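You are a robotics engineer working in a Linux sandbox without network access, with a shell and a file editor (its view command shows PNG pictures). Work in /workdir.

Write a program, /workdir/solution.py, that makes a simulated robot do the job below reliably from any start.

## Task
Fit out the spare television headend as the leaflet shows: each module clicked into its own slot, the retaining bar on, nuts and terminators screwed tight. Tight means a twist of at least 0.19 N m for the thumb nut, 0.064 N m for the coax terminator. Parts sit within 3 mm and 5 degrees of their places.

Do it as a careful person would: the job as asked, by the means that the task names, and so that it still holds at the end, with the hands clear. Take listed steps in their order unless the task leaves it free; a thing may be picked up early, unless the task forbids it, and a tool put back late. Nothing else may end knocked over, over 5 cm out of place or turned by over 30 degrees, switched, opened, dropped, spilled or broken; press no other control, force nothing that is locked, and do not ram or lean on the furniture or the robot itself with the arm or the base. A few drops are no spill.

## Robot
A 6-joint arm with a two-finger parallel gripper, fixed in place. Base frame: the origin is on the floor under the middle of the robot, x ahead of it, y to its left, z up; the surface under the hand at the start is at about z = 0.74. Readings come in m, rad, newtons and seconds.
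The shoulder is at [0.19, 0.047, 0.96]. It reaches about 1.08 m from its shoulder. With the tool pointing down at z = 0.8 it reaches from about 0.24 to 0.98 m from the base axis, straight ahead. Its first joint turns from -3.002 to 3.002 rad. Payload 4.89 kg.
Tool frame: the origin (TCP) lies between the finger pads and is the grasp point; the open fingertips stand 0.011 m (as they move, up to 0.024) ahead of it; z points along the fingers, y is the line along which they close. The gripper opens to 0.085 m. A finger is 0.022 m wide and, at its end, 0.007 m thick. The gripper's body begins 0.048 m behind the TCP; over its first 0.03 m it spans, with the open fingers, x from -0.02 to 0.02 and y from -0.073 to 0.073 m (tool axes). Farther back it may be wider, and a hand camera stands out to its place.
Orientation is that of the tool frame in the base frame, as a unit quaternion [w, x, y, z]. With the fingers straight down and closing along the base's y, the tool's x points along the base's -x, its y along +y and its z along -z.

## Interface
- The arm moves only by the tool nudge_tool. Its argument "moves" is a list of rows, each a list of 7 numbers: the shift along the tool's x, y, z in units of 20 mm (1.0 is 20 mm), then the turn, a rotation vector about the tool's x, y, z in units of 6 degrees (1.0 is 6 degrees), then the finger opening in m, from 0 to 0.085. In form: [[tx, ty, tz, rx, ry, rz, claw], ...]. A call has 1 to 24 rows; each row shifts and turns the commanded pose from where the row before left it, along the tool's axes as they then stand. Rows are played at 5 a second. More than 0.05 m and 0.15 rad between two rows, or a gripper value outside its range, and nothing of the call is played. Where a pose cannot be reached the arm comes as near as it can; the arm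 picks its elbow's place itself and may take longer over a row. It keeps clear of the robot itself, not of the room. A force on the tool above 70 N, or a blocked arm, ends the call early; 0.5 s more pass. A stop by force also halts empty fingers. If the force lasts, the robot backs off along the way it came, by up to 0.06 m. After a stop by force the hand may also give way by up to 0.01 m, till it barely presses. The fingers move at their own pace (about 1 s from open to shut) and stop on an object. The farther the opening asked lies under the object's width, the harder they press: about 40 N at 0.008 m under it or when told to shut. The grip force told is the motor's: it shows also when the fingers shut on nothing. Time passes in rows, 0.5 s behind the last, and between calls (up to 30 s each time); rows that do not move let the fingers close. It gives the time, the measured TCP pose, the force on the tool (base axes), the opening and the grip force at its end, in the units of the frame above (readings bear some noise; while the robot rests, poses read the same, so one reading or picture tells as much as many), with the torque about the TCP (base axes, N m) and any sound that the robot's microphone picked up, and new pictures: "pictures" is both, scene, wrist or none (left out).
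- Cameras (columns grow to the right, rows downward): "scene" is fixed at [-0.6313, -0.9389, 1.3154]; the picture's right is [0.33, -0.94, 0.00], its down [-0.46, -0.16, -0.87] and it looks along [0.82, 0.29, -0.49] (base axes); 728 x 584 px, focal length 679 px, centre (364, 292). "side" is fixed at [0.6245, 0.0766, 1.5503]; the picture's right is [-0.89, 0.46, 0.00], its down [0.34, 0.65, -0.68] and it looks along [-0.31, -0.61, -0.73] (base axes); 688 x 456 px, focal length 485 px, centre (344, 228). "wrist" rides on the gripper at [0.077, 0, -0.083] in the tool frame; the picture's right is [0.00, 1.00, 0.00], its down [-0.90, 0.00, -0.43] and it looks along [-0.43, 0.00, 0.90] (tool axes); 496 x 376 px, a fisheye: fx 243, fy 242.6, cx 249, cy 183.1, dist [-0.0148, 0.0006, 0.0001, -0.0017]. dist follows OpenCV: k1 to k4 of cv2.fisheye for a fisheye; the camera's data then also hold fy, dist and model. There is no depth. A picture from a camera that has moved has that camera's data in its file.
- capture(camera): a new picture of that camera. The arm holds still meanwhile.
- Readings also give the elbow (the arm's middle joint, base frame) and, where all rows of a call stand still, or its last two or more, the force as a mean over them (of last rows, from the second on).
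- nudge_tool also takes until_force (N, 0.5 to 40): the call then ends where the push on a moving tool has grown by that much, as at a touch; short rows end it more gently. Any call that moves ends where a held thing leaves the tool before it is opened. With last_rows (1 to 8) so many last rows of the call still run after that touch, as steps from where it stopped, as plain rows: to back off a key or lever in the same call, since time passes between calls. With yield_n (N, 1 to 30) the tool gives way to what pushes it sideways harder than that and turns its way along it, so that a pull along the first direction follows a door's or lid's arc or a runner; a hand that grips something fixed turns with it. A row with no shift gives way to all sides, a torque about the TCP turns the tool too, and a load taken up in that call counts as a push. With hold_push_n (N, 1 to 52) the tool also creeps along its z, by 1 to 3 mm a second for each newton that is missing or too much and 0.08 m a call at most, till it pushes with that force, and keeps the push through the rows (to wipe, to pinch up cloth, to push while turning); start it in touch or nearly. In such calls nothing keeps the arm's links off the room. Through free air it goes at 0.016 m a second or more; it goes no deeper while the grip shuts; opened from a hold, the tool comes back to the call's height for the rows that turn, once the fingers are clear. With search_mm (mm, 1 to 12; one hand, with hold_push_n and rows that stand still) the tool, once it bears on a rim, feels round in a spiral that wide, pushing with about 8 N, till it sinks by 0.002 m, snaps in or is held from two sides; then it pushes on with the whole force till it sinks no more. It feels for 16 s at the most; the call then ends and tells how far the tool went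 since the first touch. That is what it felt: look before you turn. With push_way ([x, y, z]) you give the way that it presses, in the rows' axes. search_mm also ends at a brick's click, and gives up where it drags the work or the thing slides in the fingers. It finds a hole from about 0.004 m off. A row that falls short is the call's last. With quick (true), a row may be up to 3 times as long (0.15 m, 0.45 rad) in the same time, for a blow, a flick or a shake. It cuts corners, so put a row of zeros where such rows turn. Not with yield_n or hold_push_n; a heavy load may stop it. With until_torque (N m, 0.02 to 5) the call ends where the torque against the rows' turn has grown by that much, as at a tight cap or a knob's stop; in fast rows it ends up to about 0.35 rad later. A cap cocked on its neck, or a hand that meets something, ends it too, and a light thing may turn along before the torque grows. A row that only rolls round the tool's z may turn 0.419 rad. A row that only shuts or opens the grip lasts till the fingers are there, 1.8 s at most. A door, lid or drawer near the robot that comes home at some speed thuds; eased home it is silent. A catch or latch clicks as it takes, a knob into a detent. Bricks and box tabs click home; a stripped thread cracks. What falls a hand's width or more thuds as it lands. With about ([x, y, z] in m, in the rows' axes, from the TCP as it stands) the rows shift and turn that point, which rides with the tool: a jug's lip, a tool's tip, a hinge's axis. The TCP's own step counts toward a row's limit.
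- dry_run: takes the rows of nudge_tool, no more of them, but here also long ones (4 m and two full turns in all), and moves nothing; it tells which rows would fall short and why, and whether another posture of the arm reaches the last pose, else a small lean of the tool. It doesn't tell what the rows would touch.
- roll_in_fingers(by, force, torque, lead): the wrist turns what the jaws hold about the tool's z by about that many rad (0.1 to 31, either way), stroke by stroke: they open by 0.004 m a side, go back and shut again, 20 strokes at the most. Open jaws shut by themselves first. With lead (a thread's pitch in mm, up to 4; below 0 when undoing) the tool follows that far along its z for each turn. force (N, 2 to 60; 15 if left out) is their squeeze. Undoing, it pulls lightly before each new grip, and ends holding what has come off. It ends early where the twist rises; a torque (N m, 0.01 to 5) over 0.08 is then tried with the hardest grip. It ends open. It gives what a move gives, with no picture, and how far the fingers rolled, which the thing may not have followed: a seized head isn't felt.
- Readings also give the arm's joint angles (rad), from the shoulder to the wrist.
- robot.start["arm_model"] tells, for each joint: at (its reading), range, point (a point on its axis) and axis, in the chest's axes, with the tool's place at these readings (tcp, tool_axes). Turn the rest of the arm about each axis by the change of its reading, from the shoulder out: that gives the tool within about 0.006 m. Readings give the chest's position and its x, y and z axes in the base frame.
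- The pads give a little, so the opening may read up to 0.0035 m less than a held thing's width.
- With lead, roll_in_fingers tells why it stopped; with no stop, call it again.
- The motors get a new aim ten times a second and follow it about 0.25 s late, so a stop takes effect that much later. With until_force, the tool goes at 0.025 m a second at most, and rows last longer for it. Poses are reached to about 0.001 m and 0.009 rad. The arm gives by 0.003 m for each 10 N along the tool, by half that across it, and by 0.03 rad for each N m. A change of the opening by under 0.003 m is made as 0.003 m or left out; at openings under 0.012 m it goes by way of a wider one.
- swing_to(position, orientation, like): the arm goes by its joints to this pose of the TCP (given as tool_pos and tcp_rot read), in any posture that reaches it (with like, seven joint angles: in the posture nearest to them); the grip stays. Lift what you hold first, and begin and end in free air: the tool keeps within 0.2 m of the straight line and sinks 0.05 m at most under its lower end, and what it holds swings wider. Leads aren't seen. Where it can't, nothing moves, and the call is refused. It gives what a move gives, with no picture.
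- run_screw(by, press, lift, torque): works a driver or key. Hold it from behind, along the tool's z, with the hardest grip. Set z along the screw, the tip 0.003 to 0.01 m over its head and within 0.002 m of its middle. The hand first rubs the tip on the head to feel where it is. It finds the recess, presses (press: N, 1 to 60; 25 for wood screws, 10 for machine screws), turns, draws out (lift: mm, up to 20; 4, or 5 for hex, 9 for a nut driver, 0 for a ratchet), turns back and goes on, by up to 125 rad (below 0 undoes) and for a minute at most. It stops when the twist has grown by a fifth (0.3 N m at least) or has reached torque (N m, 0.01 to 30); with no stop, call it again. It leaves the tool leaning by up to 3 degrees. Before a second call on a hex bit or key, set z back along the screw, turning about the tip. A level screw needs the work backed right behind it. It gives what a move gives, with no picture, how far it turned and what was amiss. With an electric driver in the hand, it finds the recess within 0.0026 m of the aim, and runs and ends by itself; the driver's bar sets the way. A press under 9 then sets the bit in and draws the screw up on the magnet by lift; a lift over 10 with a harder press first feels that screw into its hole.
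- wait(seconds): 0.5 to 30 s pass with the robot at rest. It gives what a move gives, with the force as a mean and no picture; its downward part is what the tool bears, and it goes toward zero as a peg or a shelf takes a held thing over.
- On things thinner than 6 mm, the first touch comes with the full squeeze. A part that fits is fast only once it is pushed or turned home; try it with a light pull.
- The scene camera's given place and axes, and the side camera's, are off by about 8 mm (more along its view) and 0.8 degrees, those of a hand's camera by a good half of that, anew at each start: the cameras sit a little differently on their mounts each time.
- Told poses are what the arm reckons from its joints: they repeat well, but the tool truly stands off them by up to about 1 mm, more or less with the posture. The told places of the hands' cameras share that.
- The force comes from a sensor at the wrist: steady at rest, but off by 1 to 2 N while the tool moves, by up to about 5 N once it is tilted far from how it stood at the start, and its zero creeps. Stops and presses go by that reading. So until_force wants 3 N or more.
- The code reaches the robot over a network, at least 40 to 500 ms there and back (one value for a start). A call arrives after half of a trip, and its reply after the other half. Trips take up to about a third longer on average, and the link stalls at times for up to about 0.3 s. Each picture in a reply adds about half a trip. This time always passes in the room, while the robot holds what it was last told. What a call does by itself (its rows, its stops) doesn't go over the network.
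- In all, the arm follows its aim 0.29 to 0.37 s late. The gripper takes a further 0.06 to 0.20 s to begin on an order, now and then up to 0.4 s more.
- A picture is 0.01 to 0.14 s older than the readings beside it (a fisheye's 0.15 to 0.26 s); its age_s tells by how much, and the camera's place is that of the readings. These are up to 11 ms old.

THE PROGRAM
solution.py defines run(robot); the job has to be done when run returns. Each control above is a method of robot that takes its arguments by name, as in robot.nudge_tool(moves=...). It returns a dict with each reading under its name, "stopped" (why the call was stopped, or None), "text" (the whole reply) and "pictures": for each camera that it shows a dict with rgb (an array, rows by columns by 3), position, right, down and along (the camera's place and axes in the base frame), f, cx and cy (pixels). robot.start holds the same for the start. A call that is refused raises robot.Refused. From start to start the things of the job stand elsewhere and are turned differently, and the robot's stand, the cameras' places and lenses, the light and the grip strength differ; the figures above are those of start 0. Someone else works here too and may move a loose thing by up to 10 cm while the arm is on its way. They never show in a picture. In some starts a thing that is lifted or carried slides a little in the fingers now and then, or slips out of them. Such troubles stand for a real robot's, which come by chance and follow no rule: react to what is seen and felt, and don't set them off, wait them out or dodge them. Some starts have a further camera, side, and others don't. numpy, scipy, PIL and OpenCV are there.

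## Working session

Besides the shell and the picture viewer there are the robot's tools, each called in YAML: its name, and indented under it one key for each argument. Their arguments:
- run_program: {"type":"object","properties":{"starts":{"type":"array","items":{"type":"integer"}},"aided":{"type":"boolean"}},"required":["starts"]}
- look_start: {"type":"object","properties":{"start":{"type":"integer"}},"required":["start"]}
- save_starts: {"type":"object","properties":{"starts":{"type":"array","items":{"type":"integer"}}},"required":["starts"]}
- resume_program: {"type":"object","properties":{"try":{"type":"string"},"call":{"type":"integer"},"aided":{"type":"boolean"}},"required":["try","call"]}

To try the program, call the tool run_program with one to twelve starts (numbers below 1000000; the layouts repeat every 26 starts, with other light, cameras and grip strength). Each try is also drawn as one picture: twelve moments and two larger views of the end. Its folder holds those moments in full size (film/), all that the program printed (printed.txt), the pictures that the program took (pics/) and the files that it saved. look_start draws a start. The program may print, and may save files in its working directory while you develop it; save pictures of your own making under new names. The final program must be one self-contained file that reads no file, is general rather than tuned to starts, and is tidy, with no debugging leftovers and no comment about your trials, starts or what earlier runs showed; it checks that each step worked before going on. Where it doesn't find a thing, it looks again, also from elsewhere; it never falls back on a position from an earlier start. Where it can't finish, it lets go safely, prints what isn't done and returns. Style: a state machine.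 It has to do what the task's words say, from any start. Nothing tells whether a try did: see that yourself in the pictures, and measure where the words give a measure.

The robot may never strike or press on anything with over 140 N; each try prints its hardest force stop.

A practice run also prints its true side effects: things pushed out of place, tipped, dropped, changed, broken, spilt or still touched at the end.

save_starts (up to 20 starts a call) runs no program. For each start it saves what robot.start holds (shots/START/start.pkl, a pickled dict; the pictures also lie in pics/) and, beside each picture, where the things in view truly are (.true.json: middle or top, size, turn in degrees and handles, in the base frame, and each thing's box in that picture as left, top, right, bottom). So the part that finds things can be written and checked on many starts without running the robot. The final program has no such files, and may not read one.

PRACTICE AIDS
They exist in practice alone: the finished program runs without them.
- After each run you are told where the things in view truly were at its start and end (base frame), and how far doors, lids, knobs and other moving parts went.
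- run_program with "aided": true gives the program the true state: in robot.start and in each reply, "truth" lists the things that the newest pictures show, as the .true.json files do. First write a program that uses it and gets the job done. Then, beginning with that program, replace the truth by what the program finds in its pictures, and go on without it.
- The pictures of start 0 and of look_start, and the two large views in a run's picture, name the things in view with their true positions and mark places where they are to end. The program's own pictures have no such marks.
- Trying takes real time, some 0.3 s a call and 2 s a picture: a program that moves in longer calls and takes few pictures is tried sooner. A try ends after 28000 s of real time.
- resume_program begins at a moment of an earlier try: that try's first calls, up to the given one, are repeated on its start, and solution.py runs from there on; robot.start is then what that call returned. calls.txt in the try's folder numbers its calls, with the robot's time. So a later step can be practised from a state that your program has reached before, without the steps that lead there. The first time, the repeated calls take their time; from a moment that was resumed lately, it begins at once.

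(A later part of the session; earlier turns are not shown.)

View /workdir/dev/a.png

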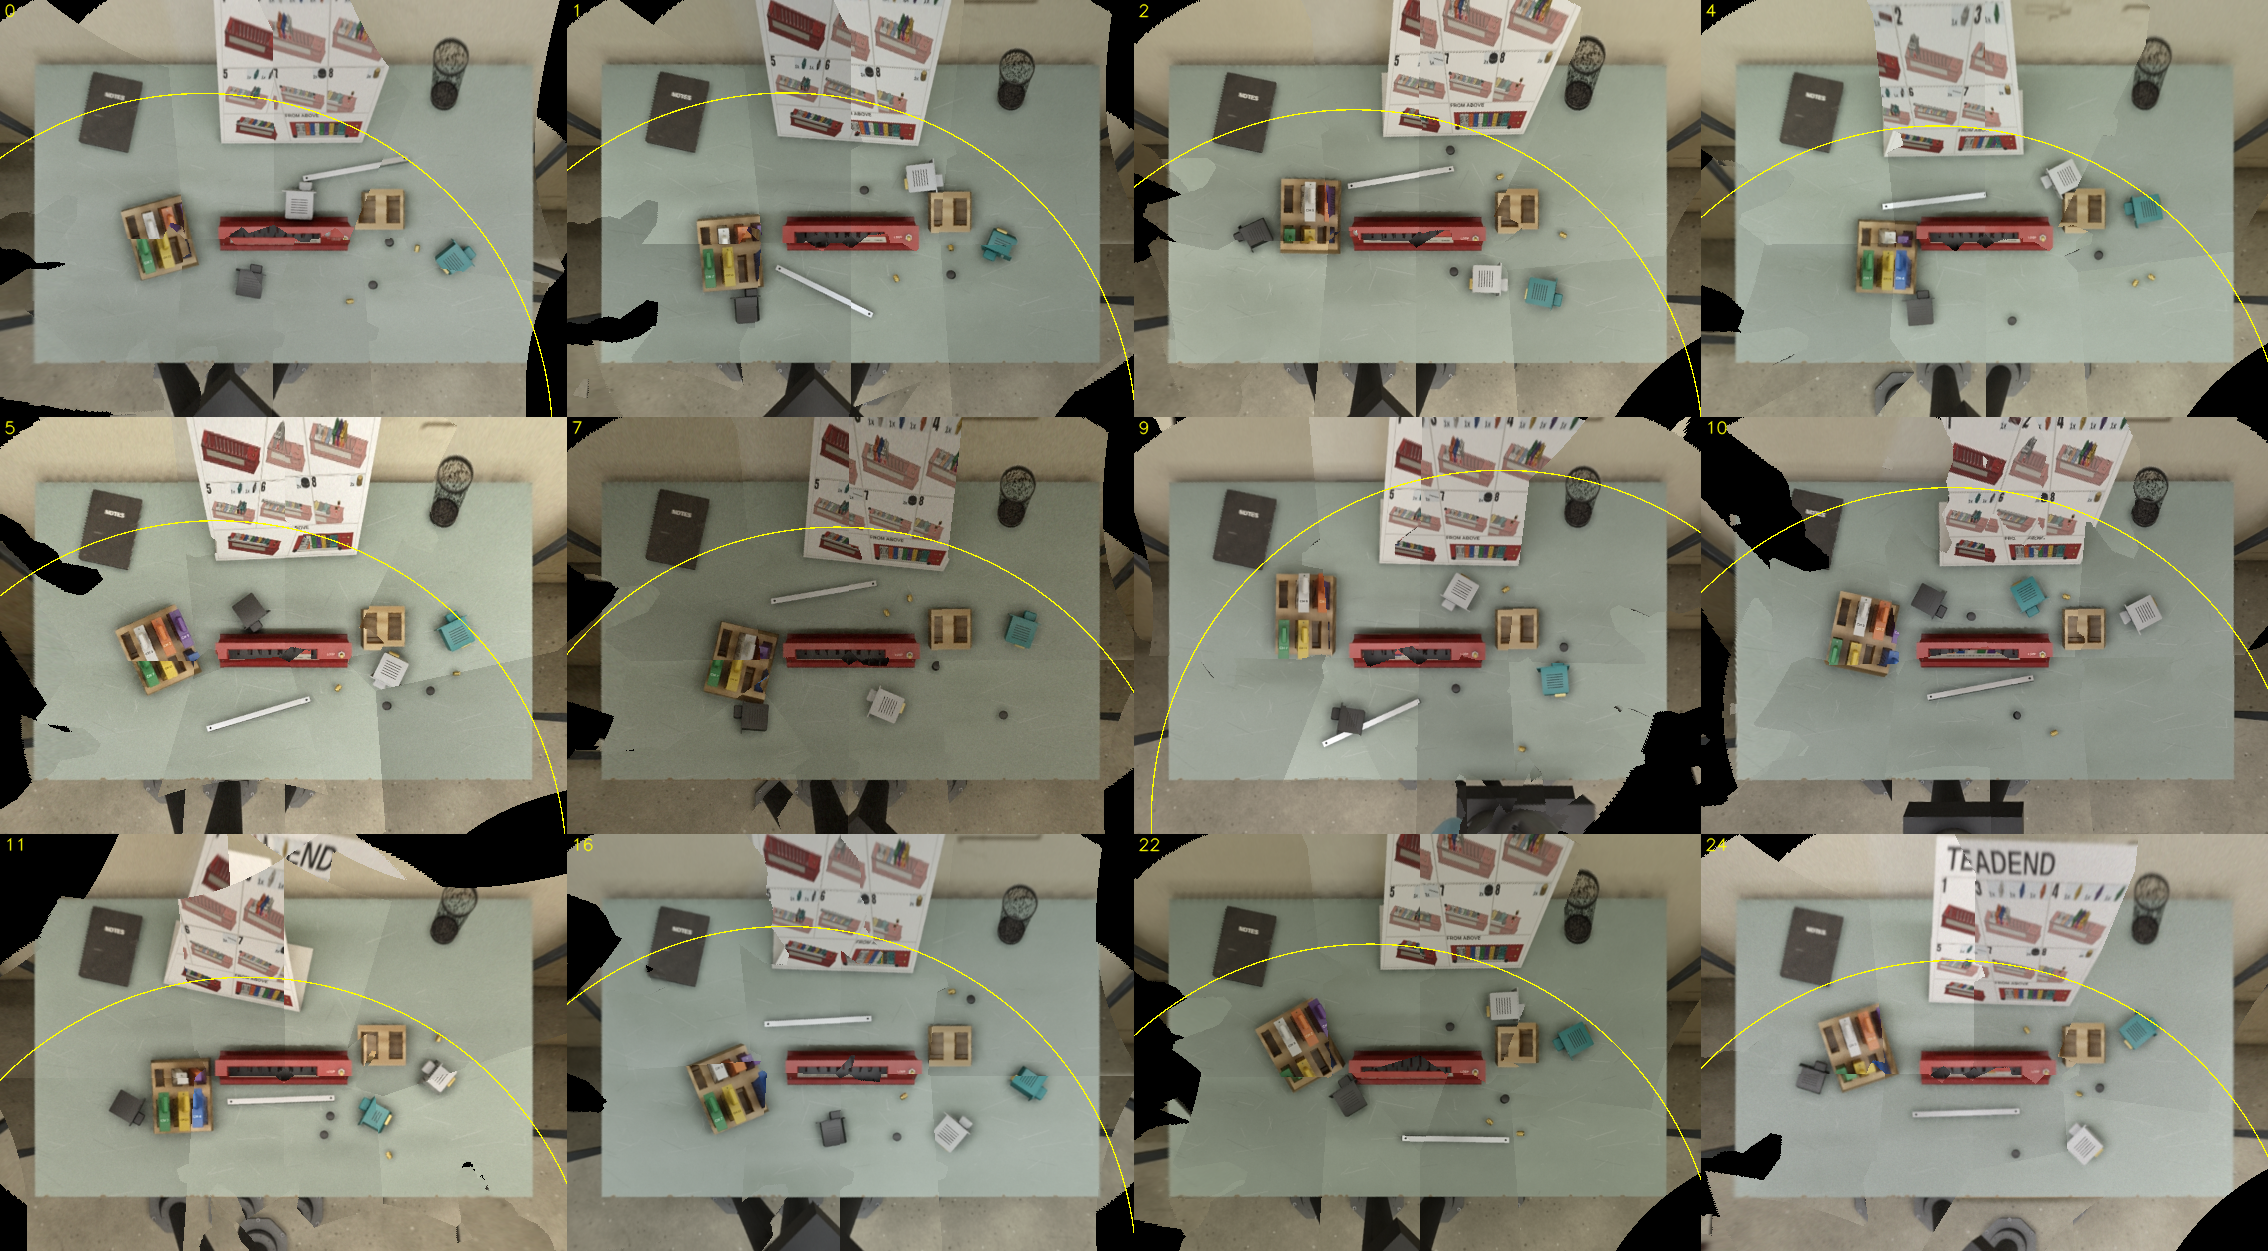

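```bash
cd /workdir; ls; wc -l src/* dev/*.py; cat src/a_geom.py src/b_shape.py
```

```text
dev
pics
runs
shots
solution.py
src
start0
      0 src/__pycache__
    147 src/a_geom.py
    133 src/b_shape.py
    102 src/c_models.py
    106 src/d_space.py
     92 src/e_view.py
     93 src/f1_edges.py
     14 src/f_look.py
     92 src/g_arm.py
     24 src/tracing.py
     72 dev/ba.py
     52 dev/basic.py
      5 dev/c3.py
     20 dev/data.py
     34 dev/gt.py
     13 dev/lay.py
     21 dev/m_ch.py
     28 dev/m_mod.py
     17 dev/mont.py
     43 dev/survey.py
     12 dev/t1.py
      9 dev/t2.py
     13 dev/t3.py
      5 dev/t4.py
     12 dev/t5.py
     11 dev/t6.py
     13 dev/t7.py
     11 dev/t_kin.py
     12 dev/tile.py
     19 dev/truth.py
     34 dev/vis0.py
   1259 total
import functools
import itertools

import cv2
import numpy as np
from scipy.spatial.transform import Rotation

# --------------------------------------------------------------------------------------------
# Poses are 4 x 4 matrices; lengths are in metres and angles in radians.
# --------------------------------------------------------------------------------------------
MM = 1e-3
DEG = np.pi / 180
UP = np.array([0.0, 0.0, 1.0])


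def pose(xyz=(0, 0, 0), rotvec=(0, 0, 0)):
    T = np.eye(4)
    T[:3, :3] = cv2.Rodrigues(np.array(rotvec, float))[0]
    T[:3, 3] = xyz
    return T


def shift(x=0.0, y=0.0, z=0.0):
    return pose((x, y, z))


def rot_x(a):
    return pose(rotvec=(a, 0, 0))


def rot_y(a):
    return pose(rotvec=(0, a, 0))


def rot_z(a):
    return pose(rotvec=(0, 0, a))


def inv(T):
    out = np.eye(4)
    out[:3, :3] = T[:3, :3].T
    out[:3, 3] = -T[:3, :3].T @ T[:3, 3]
    return out


def apply(T, points):
    return np.asarray(points, float) @ T[:3, :3].T + T[:3, 3]


def unit(v):
    v = np.asarray(v, float)
    return v / np.maximum(np.linalg.norm(v, axis=-1, keepdims=True), 1e-12)


def wrap(a):
    return (a + np.pi) % (2 * np.pi) - np.pi


def rotvec_of(T):
    return Rotation.from_matrix(T[:3, :3]).as_rotvec()


def yaw_of(T):
    return np.arctan2(T[1, 0], T[0, 0])


def gap(A, B):
    """Distance and angle between two poses."""
    return np.linalg.norm(A[:3, 3] - B[:3, 3]), np.linalg.norm(rotvec_of(inv(A) @ B))


def blend(A, B, s):
    T = A @ pose(rotvec=s * rotvec_of(inv(A) @ B))
    T[:3, 3] = (1 - s) * A[:3, 3] + s * B[:3, 3]
    return T


def frame(origin, y_axis, z_axis):
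    T = np.eye(4)
    T[:3, 2] = unit(z_axis)
    T[:3, 0] = unit(np.cross(y_axis, z_axis))
    T[:3, 1] = np.cross(T[:3, 2], T[:3, 0])
    T[:3, 3] = origin
    return T


DOWN = rot_y(np.pi)


class Kinematics:
    """Closed-form model of the arm, in the elbow-up, wrist-down posture."""

    def __init__(self, start):
        model = start["arm_model"]
        points = np.array(model["point"]) + start["chest position"]
        tcp = np.array(model["tcp"]) + start["chest position"]
        side = np.array(model["axis"][1])
        tool_z = np.array(model["axis"][6])

        def in_plane(v):
            return np.linalg.norm(v - side * (v @ side))

        self.base = points[0]
        self.upper = in_plane(points[3] - points[1])
        self.fore = in_plane(points[4] - points[3])
        self.offset = (points[5] - points[0]) @ side
        self.wrist = -(tcp - points[5]) @ np.array(model["axis"][5])
        self.hand = (tcp - points[5]) @ tool_z
        self.limits = np.delete(np.array(model["range"]), 2, axis=0)

    def links(self, q):
        """Frames of the shoulder, the elbow, the wrist's first joint and the tool."""
        shoulder = shift(*self.base) @ rot_z(q[0]) @ rot_y(q[1])
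        elbow = shoulder @ shift(z=self.upper) @ rot_y(q[2])
        wrist = elbow @ shift(z=self.fore) @ rot_y(-q[3])
        tool = (wrist @ shift(self.wrist, self.offset) @ rot_x(np.pi / 2 - q[4]) @ DOWN
                @ rot_z(q[5]) @ shift(z=self.hand))
        return shoulder, elbow, wrist, tool

    def forward(self, q):
        return self.links(q)[3]

    def solve(self, T):
        """Joint angles for a tool pose, or None where the arm cannot take it."""
        z = T[:3, 2]
        centre = T[:3, 3] - self.hand * z - self.base
        radius = np.hypot(centre[0], centre[1])
        if radius < self.offset + 0.08:
            return None
        q0 = wrap(np.arctan2(centre[1], centre[0]) - np.arcsin(self.offset / radius))
        out = np.array([np.cos(q0), np.sin(q0), 0.0])
        side = np.array([-out[1], out[0], 0.0])
        q4 = np.arccos(np.clip(z @ side, -1, 1))
        pitch = np.arctan2(-z @ out, -z[2])
        ahead = np.cos(pitch) * out - np.sin(pitch) * UP
        q5 = np.arctan2(T[:3, 1] @ ahead, -T[:3, 0] @ ahead)
        joint = centre - self.wrist * ahead
        r, h = joint @ out, joint[2]
        cos_elbow = (r * r + h * h - self.upper ** 2 - self.fore ** 2) / (2 * self.upper * self.fore)
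        if abs(cos_elbow) > 1:
            return None
        q2 = np.arccos(cos_elbow)
        q1 = np.arctan2(r, h) - np.arctan2(self.fore * np.sin(q2), self.upper + self.fore * cos_elbow)
        q = np.array([q0, q1, q2, q1 + q2 - pitch, q4, q5])
        margin = np.array([0.05, 0.05, 0.15, 0.05, 0.05, 0.06])
        inside = np.all(q > self.limits[:, 0] + margin) and np.all(q < self.limits[:, 1] - margin)
        return q if inside and 0.4 < q4 < np.pi - 0.4 else None
from a_geom import *  # BUILD-DROP


# --------------------------------------------------------------------------------------------
# Shapes: unions of upright prisms, for drawing outlines and for keeping clear
# --------------------------------------------------------------------------------------------
class Prism:
    """A convex polygon (counter-clockwise) drawn out along z, with edges rounded by `bevel`."""

    def __init__(self, corners, z0, z1, bevel=0.0, smooth=False, at=np.eye(4)):
        corners = np.array(corners, float)
        n = len(corners)
        along = unit(np.roll(corners, -1, axis=0) - corners)
        sides = np.column_stack([along[:, 1], -along[:, 0], np.zeros(n)])
        before = np.roll(sides, 1, axis=0)
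        inset = (sides + before) / (1 + np.sum(sides * before, axis=1, keepdims=True))
        low = np.column_stack([corners, np.full(n, z0 + bevel)]) - bevel * inset
        high = low + UP * (z1 - z0 - 2 * bevel)
        ups = np.tile(UP, (n, 1))
        R = at[:3, :3]
        self.starts = apply(at, np.vstack([low, high, low]))
        self.ends = apply(at, np.vstack([np.roll(low, -1, axis=0), np.roll(high, -1, axis=0), high]))
        self.faces = np.stack([np.vstack([sides, sides, sides]), np.vstack([-ups, ups, before])], 1) @ R.T
        self.bevel = np.full(3 * n, bevel)
        self.smooth = np.repeat([False, False, smooth], n)
        self.normals = np.vstack([sides, UP, -UP]) @ R.T
        depths = np.r_[np.sum(sides[:, :2] * corners, axis=1), z1, -z0]
        self.depths = depths + self.normals @ at[:3, 3]
        self.corners = apply(at, np.column_stack([np.tile(corners, (2, 1)), np.repeat([z0, z1], n)]))
        least, most = np.r_[corners.min(axis=0), z0], np.r_[corners.max(axis=0), z1]
        self.middle, self.half = at @ shift(*(least + most) / 2), (most - least) / 2
        self.rounding = self.half[:2].min() if smooth else 0.0

    def distance(self, points):
        """Signed distance of points from the prism; too small rather than too large near edges."""
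        return (points @ self.normals.T - self.depths).max(axis=-1)

    def blocks(self, eye, points, grow):
        """Which points the prism, grown by `grow`, hides from the eye."""
        rate = (points - eye) @ self.normals.T
        rate[np.abs(rate) < 1e-12] = 1e-12
        t = (self.depths + grow - self.normals @ eye) / rate
        enter = np.where(rate < 0, t, 0).max(axis=1)
        leave = np.where(rate > 0, t, 1).min(axis=1)
        return enter < np.minimum(leave, 1)


def box(x, y, z, bevel=0.0, at=np.eye(4)):
    """A box from ranges in mm; a single number is a width about zero."""
    (x0, x1), (y0, y1), (z0, z1) = [MM * np.array((-r / 2, r / 2) if np.isscalar(r) else r) for r in (x, y, z)]
    return Prism([(x0, y0), (x1, y0), (x1, y1), (x0, y1)], z0, z1, bevel * MM, at=at)


def cylinder(diameter, z, xy=(0, 0), bevel=0.0, sides=20, at=np.eye(4)):
    """An upright cylinder, in mm."""
    a = np.arange(sides) * 2 * np.pi / sides
    corners = np.column_stack([np.cos(a), np.sin(a)]) * diameter / (1 + np.cos(np.pi / sides)) + xy
    return Prism(corners * MM, z[0] * MM, z[1] * MM, bevel * MM, smooth=True, at=at)


class Shape:
    def __init__(self, *prisms):
        self.prisms = prisms
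        for name in ("starts", "ends", "faces", "bevel", "smooth", "corners"):
            setattr(self, name, np.concatenate([getattr(p, name) for p in prisms]))
        self.owner = np.concatenate([np.full(len(p.bevel), i) for i, p in enumerate(prisms)])
        self.low, self.high = self.corners.min(axis=0), self.corners.max(axis=0)
        self.centre = (self.low + self.high) / 2
        self.radius = np.linalg.norm(self.corners - self.centre, axis=1).max()

    def distance(self, points):
        return np.min([p.distance(points) for p in self.prisms], axis=0)

    def blocks(self, eye, points, grow):
        return np.any([p.blocks(eye, points, grow) for p in self.prisms], axis=0)

    def patches(self):
        """Corners of convex pieces, short enough for a fisheye to draw them nearly straight."""
        patches = []
        for prism in self.prisms:
            local = apply(inv(prism.middle), prism.corners)
            cuts = [np.linspace(-h, h, int(h / 0.03) + 2) for h in prism.half]
            for cell in itertools.product(*[zip(c, c[1:]) for c in cuts]):
                patches.append(apply(prism.middle, np.clip(local, *np.transpose(cell))))
        return patches

    def surface(self, spacing):
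        """Points spread over the corners, the edges and the faces."""
        edge, fraction = self.stations(spacing)
        points = [self.corners, self.starts[edge] + fraction[:, None] * (self.ends - self.starts)[edge]]
        for prism in self.prisms:
            low, high = np.split(prism.corners, 2)
            for corner, side, up in zip(low, np.roll(low, -1, axis=0) - low, high - low):
                a, b = [np.linspace(0, 1, int(np.linalg.norm(v) / spacing / 1.5) + 2)[1:-1] for v in (side, up)]
                points.append((corner + a[:, None, None] * side + b[:, None] * up).reshape(-1, 3))
        points = np.vstack(points)
        cells = np.round(points[len(self.corners):] / spacing).astype(int)
        return np.vstack([self.corners, points[len(self.corners) + np.unique(cells, axis=0, return_index=True)[1]]])

    def stations(self, spacing):
        """Edge numbers and fractions of points spread along the edges."""
        length = np.linalg.norm(self.ends - self.starts, axis=1)
        count = np.maximum(1, np.round(length / spacing)).astype(int)
        edge = np.repeat(np.arange(len(count)), count)
        first = np.repeat(np.cumsum(count) - count, count)
        return edge, (np.arange(len(edge)) - first + 0.5) / count[edge]

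    def edge_points(self, eye, edge, fraction):
        """Points on the edges as the eye sees them, their tangents and outward ways, and the faces in view."""
        along = self.ends[edge] - self.starts[edge]
        points = self.starts[edge] + fraction[:, None] * along
        faces = self.faces[edge]
        ray = unit(eye - points)
        front = np.sum(np.einsum("nij,nj->ni", faces, ray) > 0, axis=1)
        middle = unit(faces.sum(axis=1))
        outward = unit(np.cross(along, ray))
        outward *= np.where(np.sum(outward * middle, axis=1) < 0, -1, 1)[:, None]
        points += self.bevel[edge, None] * np.where(front[:, None] == 1, outward, middle)
        return points, unit(along), outward, front

    def outline(self, eye, spacing):
        """The stations that the eye sees, on rims and on sharp creases."""
        edge, fraction = self.stations(spacing)
        points, _, _, front = self.edge_points(eye, edge, fraction)
        keep = (front == 1) | ((front == 2) & ~self.smooth[edge] & (self.bevel[edge] < 1.2 * MM))
        edge, fraction, points = edge[keep], fraction[keep], points[keep]
        across = (self.faces[edge, 0] - self.faces[edge, 1]) * 0.3 * MM
        keep = np.ones(len(edge), bool)
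        for i, prism in enumerate(self.prisms):
            joined = np.minimum(prism.distance(points + across), prism.distance(points - across)) < 0
            keep &= (self.owner[edge] == i) | ~(joined | prism.blocks(eye, points, -0.1 * MM))
        return edge[keep], fraction[keep]wc: src/__pycache__: Is a directory
```

```bash
cd /workdir; cat src/c_models.py src/d_space.py src/e_view.py
```

```text
from b_shape import *  # BUILD-DROP

# --------------------------------------------------------------------------------------------
# The hand, and the things of the job (sizes in mm)
# --------------------------------------------------------------------------------------------
ALONG_X = frame((0, 0, 0), (0, 0, 1), (1, 0, 0))  # a prism's profile in y and z, drawn out along x


def slab(profile, x):
    x0, x1 = (-x / 2, x / 2) if np.isscalar(x) else x
    profile = np.array(profile, float)
    order = cv2.convexHull(profile.astype(np.float32), returnPoints=False).ravel()
    return Prism(profile[order] * MM, x0 * MM, x1 * MM, at=ALONG_X)


def finger_reach(opening):
    """How far the fingertips stand ahead of the TCP."""
    swing = 37.6 - (85 - opening / MM) / 2
    return (11 + 0.94 * (np.sqrt(57.15 ** 2 - swing ** 2) - 43)) * MM


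class Hand:
    """The gripper at one opening: its fingers' shape, and balls that cover it with a safety margin."""

    def __init__(self, opening):
        inner, tip = opening / MM / 2, finger_reach(opening) / MM
        joint = np.array([inner + 7.8, tip - 44.6])
        turn = np.arctan2(37.6, 43) - np.arctan2(joint[0] - 12.7, joint[1] + 76.6)
        knuckle = joint + (17.8, -6.2)
        crank = np.array([30.6, -83.1]) + 31.7 * np.array([np.cos(turn - 0.12), np.sin(turn - 0.12)])

        def link(a, b, radius):
            along = radius * unit(np.subtract(b, a))
            across = np.array([-along[1], along[0]])
            return [end + way * along * k + side * across * (1.4 - k)
                    for end, way in ((a, -1), (b, 1)) for side in (-1, 1) for k in (0.4, 1)]

        pad = [(inner, tip), (inner + 7.2, tip), (inner + 7.8, tip - 37.5), (inner, tip - 37.5)]
        back = [(inner + 7, tip - 3), (inner + 11, tip - 5), (inner + 14.5, tip - 42), (inner + 2, tip - 42)]
        pieces = [(pad, 22, 1.0), (back, 15, 1.5), (link(joint, knuckle, 6.5), 27, 2.5), (link(knuckle, crank, 7), 27, 3),
                  (link(joint, (12.7, -76.6), 6.5), 39, 2.5), (link(crank, (30.6, -83.1), 7), 27, 3)]
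        prisms, balls = [], []
        for profile, width, margin in pieces:
            for side in (-1, 1):
                prisms.append(slab(np.array(profile) * (side, 1), width))
                points = Shape(prisms[-1]).surface((5 if margin < 2 else 11) * MM)
                balls.append(np.column_stack([points, np.full(len(points), margin * MM)]))
        self.pads = len(balls[0]) + len(balls[1])
        self.shape = Shape(*prisms, box(40, 50, (-90, -50)), box(66, 84, (-130, -72)))
        body = [(x, y, -60, 12) for x in (-11, 0, 11) for y in (-15, 0, 15)]
        body += [(x, y, z, 20) for x in (-16, 16) for y in (-24, 0, 24) for z in (-86, -102)]
        body += [(0, 0, z, 46) for z in range(-122, -240, -20)]
        body += [(-42, y, z, 21) for y in (-18, 0, 18) for z in (-101, -116)]
        body += [(x, y, z, r) for y in (-12, 12) for x, z, r in ((81, -99, 22), (88, -112, 20), (55, -122, 16))]
        self.balls = np.vstack(balls + [np.array(body) * MM])

    @staticmethod
    @functools.lru_cache(maxsize=None)
    def in_mm(opening):
        return Hand(opening * MM)

    @staticmethod
    def at(opening):
        return Hand.in_mm(int(np.clip(round(opening / MM), 0, 85)))


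PLATE = 91  # top of the chassis over the table
STUDS, STUD_Y, STUD_TOP, WASHER_TOP = (-175.2, 124.2), -44, 118.5, 95.4
PORT_X, PORTS, PORT_TOP = 166.4, (-16, 26), 104
BAY = (-160, 108)
HANDLE_Y, HANDLE_TOP, FLANGE, BODY = 12.5, 27, 2.5, 72
BAR_HEIGHT, NUT_HEIGHT, TERMINATOR_HEIGHT = 14, 17, 20


def chassis_shape():
    """The chassis stands on the origin, its ports toward +x and its studs along the front, at -y."""
    prisms = [box(380, 104, (PLATE - 2, PLATE)), box(380, 76.5, (3, PLATE - 2)), box(382, 102, (0, 3))]
    for x in STUDS:
        prisms += [cylinder(5.5, (WASHER_TOP, STUD_TOP), (x, STUD_Y), sides=12),
                   cylinder(15, (WASHER_TOP - 1, WASHER_TOP), (x, STUD_Y), sides=12)]
    for y in PORTS:
        prisms += [cylinder(9, (PLATE + 2.5, PORT_TOP), (PORT_X, y), sides=12),
                   cylinder(14, (PLATE, PLATE + 2.5), sides=6, at=shift(PORT_X * MM, y * MM) @ rot_z(np.pi / 2))]
    return Shape(*prisms)


def module_shape(thick, plug=True):
    """A module hangs from the origin, which lies on the underside of its flange; its handle is toward +y."""
    half = BODY / 2
    profile = [(side * y, z) for side in (-1, 1) for y, z in ((half, 0), (half, 3 - BODY), (half - 3, -BODY))]
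    prisms = [slab(profile, thick), box(thick + 3, (-48, 44), (0, FLANGE)),
              box(12, (HANDLE_Y - 18, HANDLE_Y + 18), (0.5, HANDLE_TOP), bevel=2.5)]
    return Shape(*prisms, *[box(4, (-3, 27), (-BODY - 8, -BODY))] * plug)


def easel_shape():
    """The leaflet leans back from the origin, toward +y, on a prop."""
    board = box(EASEL_WIDTH, (0, 3), (0, EASEL_HEIGHT), at=rot_x(-EASEL_LEAN))
    return Shape(board)


EASEL_WIDTH, EASEL_HEIGHT, EASEL_LEAN = 360, 300, 30 * DEG
from c_models import *  # BUILD-DROP

# --------------------------------------------------------------------------------------------
# Keeping clear
# --------------------------------------------------------------------------------------------
PEDESTAL = Shape(box((-300, 170), 480, (0, 805)), cylinder(190, (800, 1040), (60, 0)))
FAR = 0.05  # room beyond this is not told apart


class Solids:
    """Placed shapes, as boxes and cylinders to measure distances from."""

    def __init__(self, placed):
        prisms = [(prism, T @ prism.middle) for shape, T in placed for prism in shape.prisms]
        self.origin = np.array([T[:3, 3] for _, T in prisms])
        self.axes = np.array([T[:3, :3] for _, T in prisms])
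        self.half = np.array([prism.half for prism, _ in prisms])
        self.rounding = np.array([prism.rounding for prism, _ in prisms])
        self.extent = np.einsum("nij,nj->ni", np.abs(self.axes), self.half)

    def room(self, balls):
        """The least distance from any of the balls (x, y, z, radius)."""
        points, radius = balls[:, :3], balls[:, 3:]
        low, high = (points - radius).min(axis=0) - FAR, (points + radius).max(axis=0) + FAR
        near = np.all((self.origin + self.extent > low) & (self.origin - self.extent < high), axis=1)
        if not near.any():
            return FAR
        out = np.abs((points - self.origin[near, None]) @ self.axes[near]) - self.half[near, None]
        rounding = self.rounding[near, None]

        def joined(a, b):
            return np.sqrt(np.maximum(a, 0) ** 2 + np.maximum(b, 0) ** 2) + np.minimum(np.maximum(a, b), 0)

        distance = joined(joined(out[..., 0] + rounding, out[..., 1] + rounding) - rounding, out[..., 2])
        return min(FAR, (distance - radius.T).min())


def carried(T, balls):
    return np.column_stack([apply(T, balls[:, :3]), balls[:, 3]])


class Space:
    """The room that the table, the placed shapes and the robot itself leave to the arm."""

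    DOUBT = 2 * MM

    def __init__(self, kinematics, table, placed):
        self.kin, self.table = kinematics, table
        self.solids = Solids(list(placed) + [(PEDESTAL, np.eye(4))])

    def room_of(self, balls):
        return min(self.solids.room(balls) - self.DOUBT, (balls[:, 2] - balls[:, 3]).min() - self.table)

    def arm_room(self, q):
        shoulder, elbow, wrist, tool = self.kin.links(q)
        upper = apply(shoulder, [(0, self.kin.offset, z) for z in np.linspace(0, self.kin.upper, 8)])
        fore = apply(elbow, [(0, 0.01, z) for z in np.linspace(0, self.kin.fore, 8)])
        joints = apply(wrist, [(0, self.kin.offset, 0), (self.kin.wrist, self.kin.offset, 0)])
        hand = apply(tool, [(0, 0, 0.0), (0, 0.045, -0.06), (0, -0.045, -0.06), (0.07, 0, -0.11), (0, 0, -0.15)])
        apart = np.linalg.norm(hand[:, None] - np.vstack([upper, fore]), axis=2).min()
        balls = np.column_stack([np.vstack([fore[3:], joints]), np.full(7, 0.07)])
        return min(self.room_of(balls), apart - 0.095)

    def room(self, T, opening, load=None, q=None):
        """Room left to the hand, its load (balls in the tool frame) and the arm; below zero if there is none."""
        q = self.kin.solve(T) if q is None else q
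        if q is None:
            return -1.0
        hand = Hand.at(opening).balls
        room = self.room_of(carried(T, hand if load is None else np.vstack([hand, load])))
        return room if room < -FAR else min(room, self.arm_room(q))

    def raised(self, T, rise):
        """Joint angles for the pose lifted by `rise`, drawn in toward the base where the reach needs it."""
        inward = -unit(np.r_[T[:2, 3] - self.kin.base[:2], 0])
        for pull in (0, 0.02, 0.05, 0.09, 0.14, -0.04, -0.08):
            q = self.kin.solve(shift(*(rise * UP + pull * inward)) @ T)
            if q is not None:
                return q
        return None

    def route(self, q_from, goal, opening, load=None, margin=0.018):
        """Joint waypoints of the lowest clear way to the goal, or None."""
        q_to, start = self.kin.solve(goal), self.kin.forward(q_from)
        if q_to is None:
            return None
        ends = [(T[:3, 3], self.room(T, opening, load, q)) for T, q in ((start, q_from), (goal, q_to))]

        def clear(a, b):
            count = int(np.abs(b - a) @ (1.0, 0.9, 0.6, 0.35, 0.3, 0.2) / 0.015) + 1
            for i in sorted(range(count + 1), key=lambda i: (i % 4, i)):
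                q = a + (b - a) * i / count
                T = self.kin.forward(q)
                need = min(margin, *[room - 1.5 * MM + 0.2 * max(0, np.linalg.norm(T[:3, 3] - p) - 0.1) for p, room in ends])
                if self.room(T, opening, load, q) < need:
                    return False
            return True

        def over(q, T):
            rises = [(0, q)] + [(rise, self.raised(T, rise)) for rise in (0.025, 0.05, 0.08, 0.11, 0.15, 0.2, 0.27, 0.35)]
            return [(rise, top, functools.cache(functools.partial(clear, q, top))) for rise, top in rises if top is not None]

        for up, down in sorted(itertools.product(over(q_from, start), over(q_to, goal)), key=lambda pair: pair[0][0] + pair[1][0]):
            if up[2]() and down[2]() and clear(up[1], down[1]):
                return [q_from, up[1], down[1], q_to]
        return None
from d_space import *  # BUILD-DROP


# --------------------------------------------------------------------------------------------
# Pictures of the wrist camera
# --------------------------------------------------------------------------------------------
def camera_pose(picture):
    return frame(picture["position"], picture["down"], picture["along"])


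class Camera:
    """The wrist camera: where it is told to sit on the tool, and by how much it truly sits off that."""

    def __init__(self, picture, tool):
        self.told = inv(tool) @ camera_pose(picture)
        self.correction = np.eye(4)
        self.focal = np.array([picture["f"], picture.get("fy", picture["f"])])
        self.centre = np.array([picture["cx"], picture["cy"]])
        self.dist = np.array(picture["dist"])
        self.size = np.array(picture["rgb"].shape[1::-1])
        self.field = 0.98 * self.size[0] / 2
        pixels = np.stack(np.meshgrid(*map(np.arange, self.size)), axis=-1).astype(float)
        flat = (pixels - self.centre) / self.focal
        bent = np.maximum(np.linalg.norm(flat, axis=2), 1e-9)
        angles = np.linspace(0, 1.4, 200)
        angle = np.interp(bent, self.bend(angles), angles)
        self.rays = np.dstack([flat * (np.sin(angle) / bent)[..., None], np.cos(angle)])
        self.lit = np.linalg.norm(pixels - self.centre, axis=2) < self.field

    def bend(self, angle):
        return angle * (1 + angle ** 2 * np.polyval(self.dist[::-1], angle ** 2))

    def project(self, points):
        off = np.maximum(np.hypot(points[..., 0], points[..., 1]), 1e-9)
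        bent = self.bend(np.minimum(np.arctan2(off, points[..., 2]), 1.4))
        return points[..., :2] * (bent / off)[..., None] * self.focal + self.centre

    @property
    def mount(self):
        return self.told @ self.correction

    @functools.lru_cache(maxsize=64)
    def past_fingers(self, opening_mm, mount):
        """1 for the pixels that show the room, 0 for the fingers and the lens's rim."""
        fingers = self.cover(Hand.in_mm(opening_mm).shape, inv(np.reshape(mount, (4, 4))))
        return (self.lit & (cv2.dilate(fingers, np.ones((5, 5), np.uint8)) == 0)).astype(np.float32)

    def cover(self, shape, T):
        """The pixels that a shape covers, given its pose in the camera's frame."""
        mask = np.zeros(self.size[::-1], np.uint8)
        for patch in shape.patches:
            points = apply(T, patch)
            if points[:, 2].max() > 0:
                hull = cv2.convexHull(np.round(self.project(points) * 8).astype(np.int32))
                cv2.fillConvexPoly(mask, hull, 1, shift=3)
        return mask


class View:
    def __init__(self, camera, picture, tool, opening):
        self.camera, self.tool, self.opening = camera, tool, opening
        self.told = camera_pose(picture)
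        self.rgb = picture["rgb"].astype(np.float32)

    @property
    def open(self):
        return self.camera.past_fingers(round(self.opening / MM), tuple(np.round(self.camera.mount, 3).ravel()))

    @property
    def pose(self):
        return self.told @ self.camera.correction

    @property
    def eye(self):
        return self.pose[:3, 3]

    def project(self, points):
        return self.camera.project(apply(inv(self.pose), points))

    def cover(self, shape, T):
        return self.camera.cover(shape, inv(self.pose) @ T)

    def sees(self, points):
        return sample(self.open, self.project(points)) > 0.99


def sample(image, pixels, smooth=cv2.INTER_LINEAR):
    """The image's values at any array of pixels; zero outside."""
    grid = pixels.astype(np.float32)
    if grid.ndim == 2:
        return cv2.remap(image, grid[:, None], None, smooth)[:, 0] if len(grid) else np.zeros((0, *image.shape[2:]))
    return cv2.remap(image, grid, None, smooth)
```

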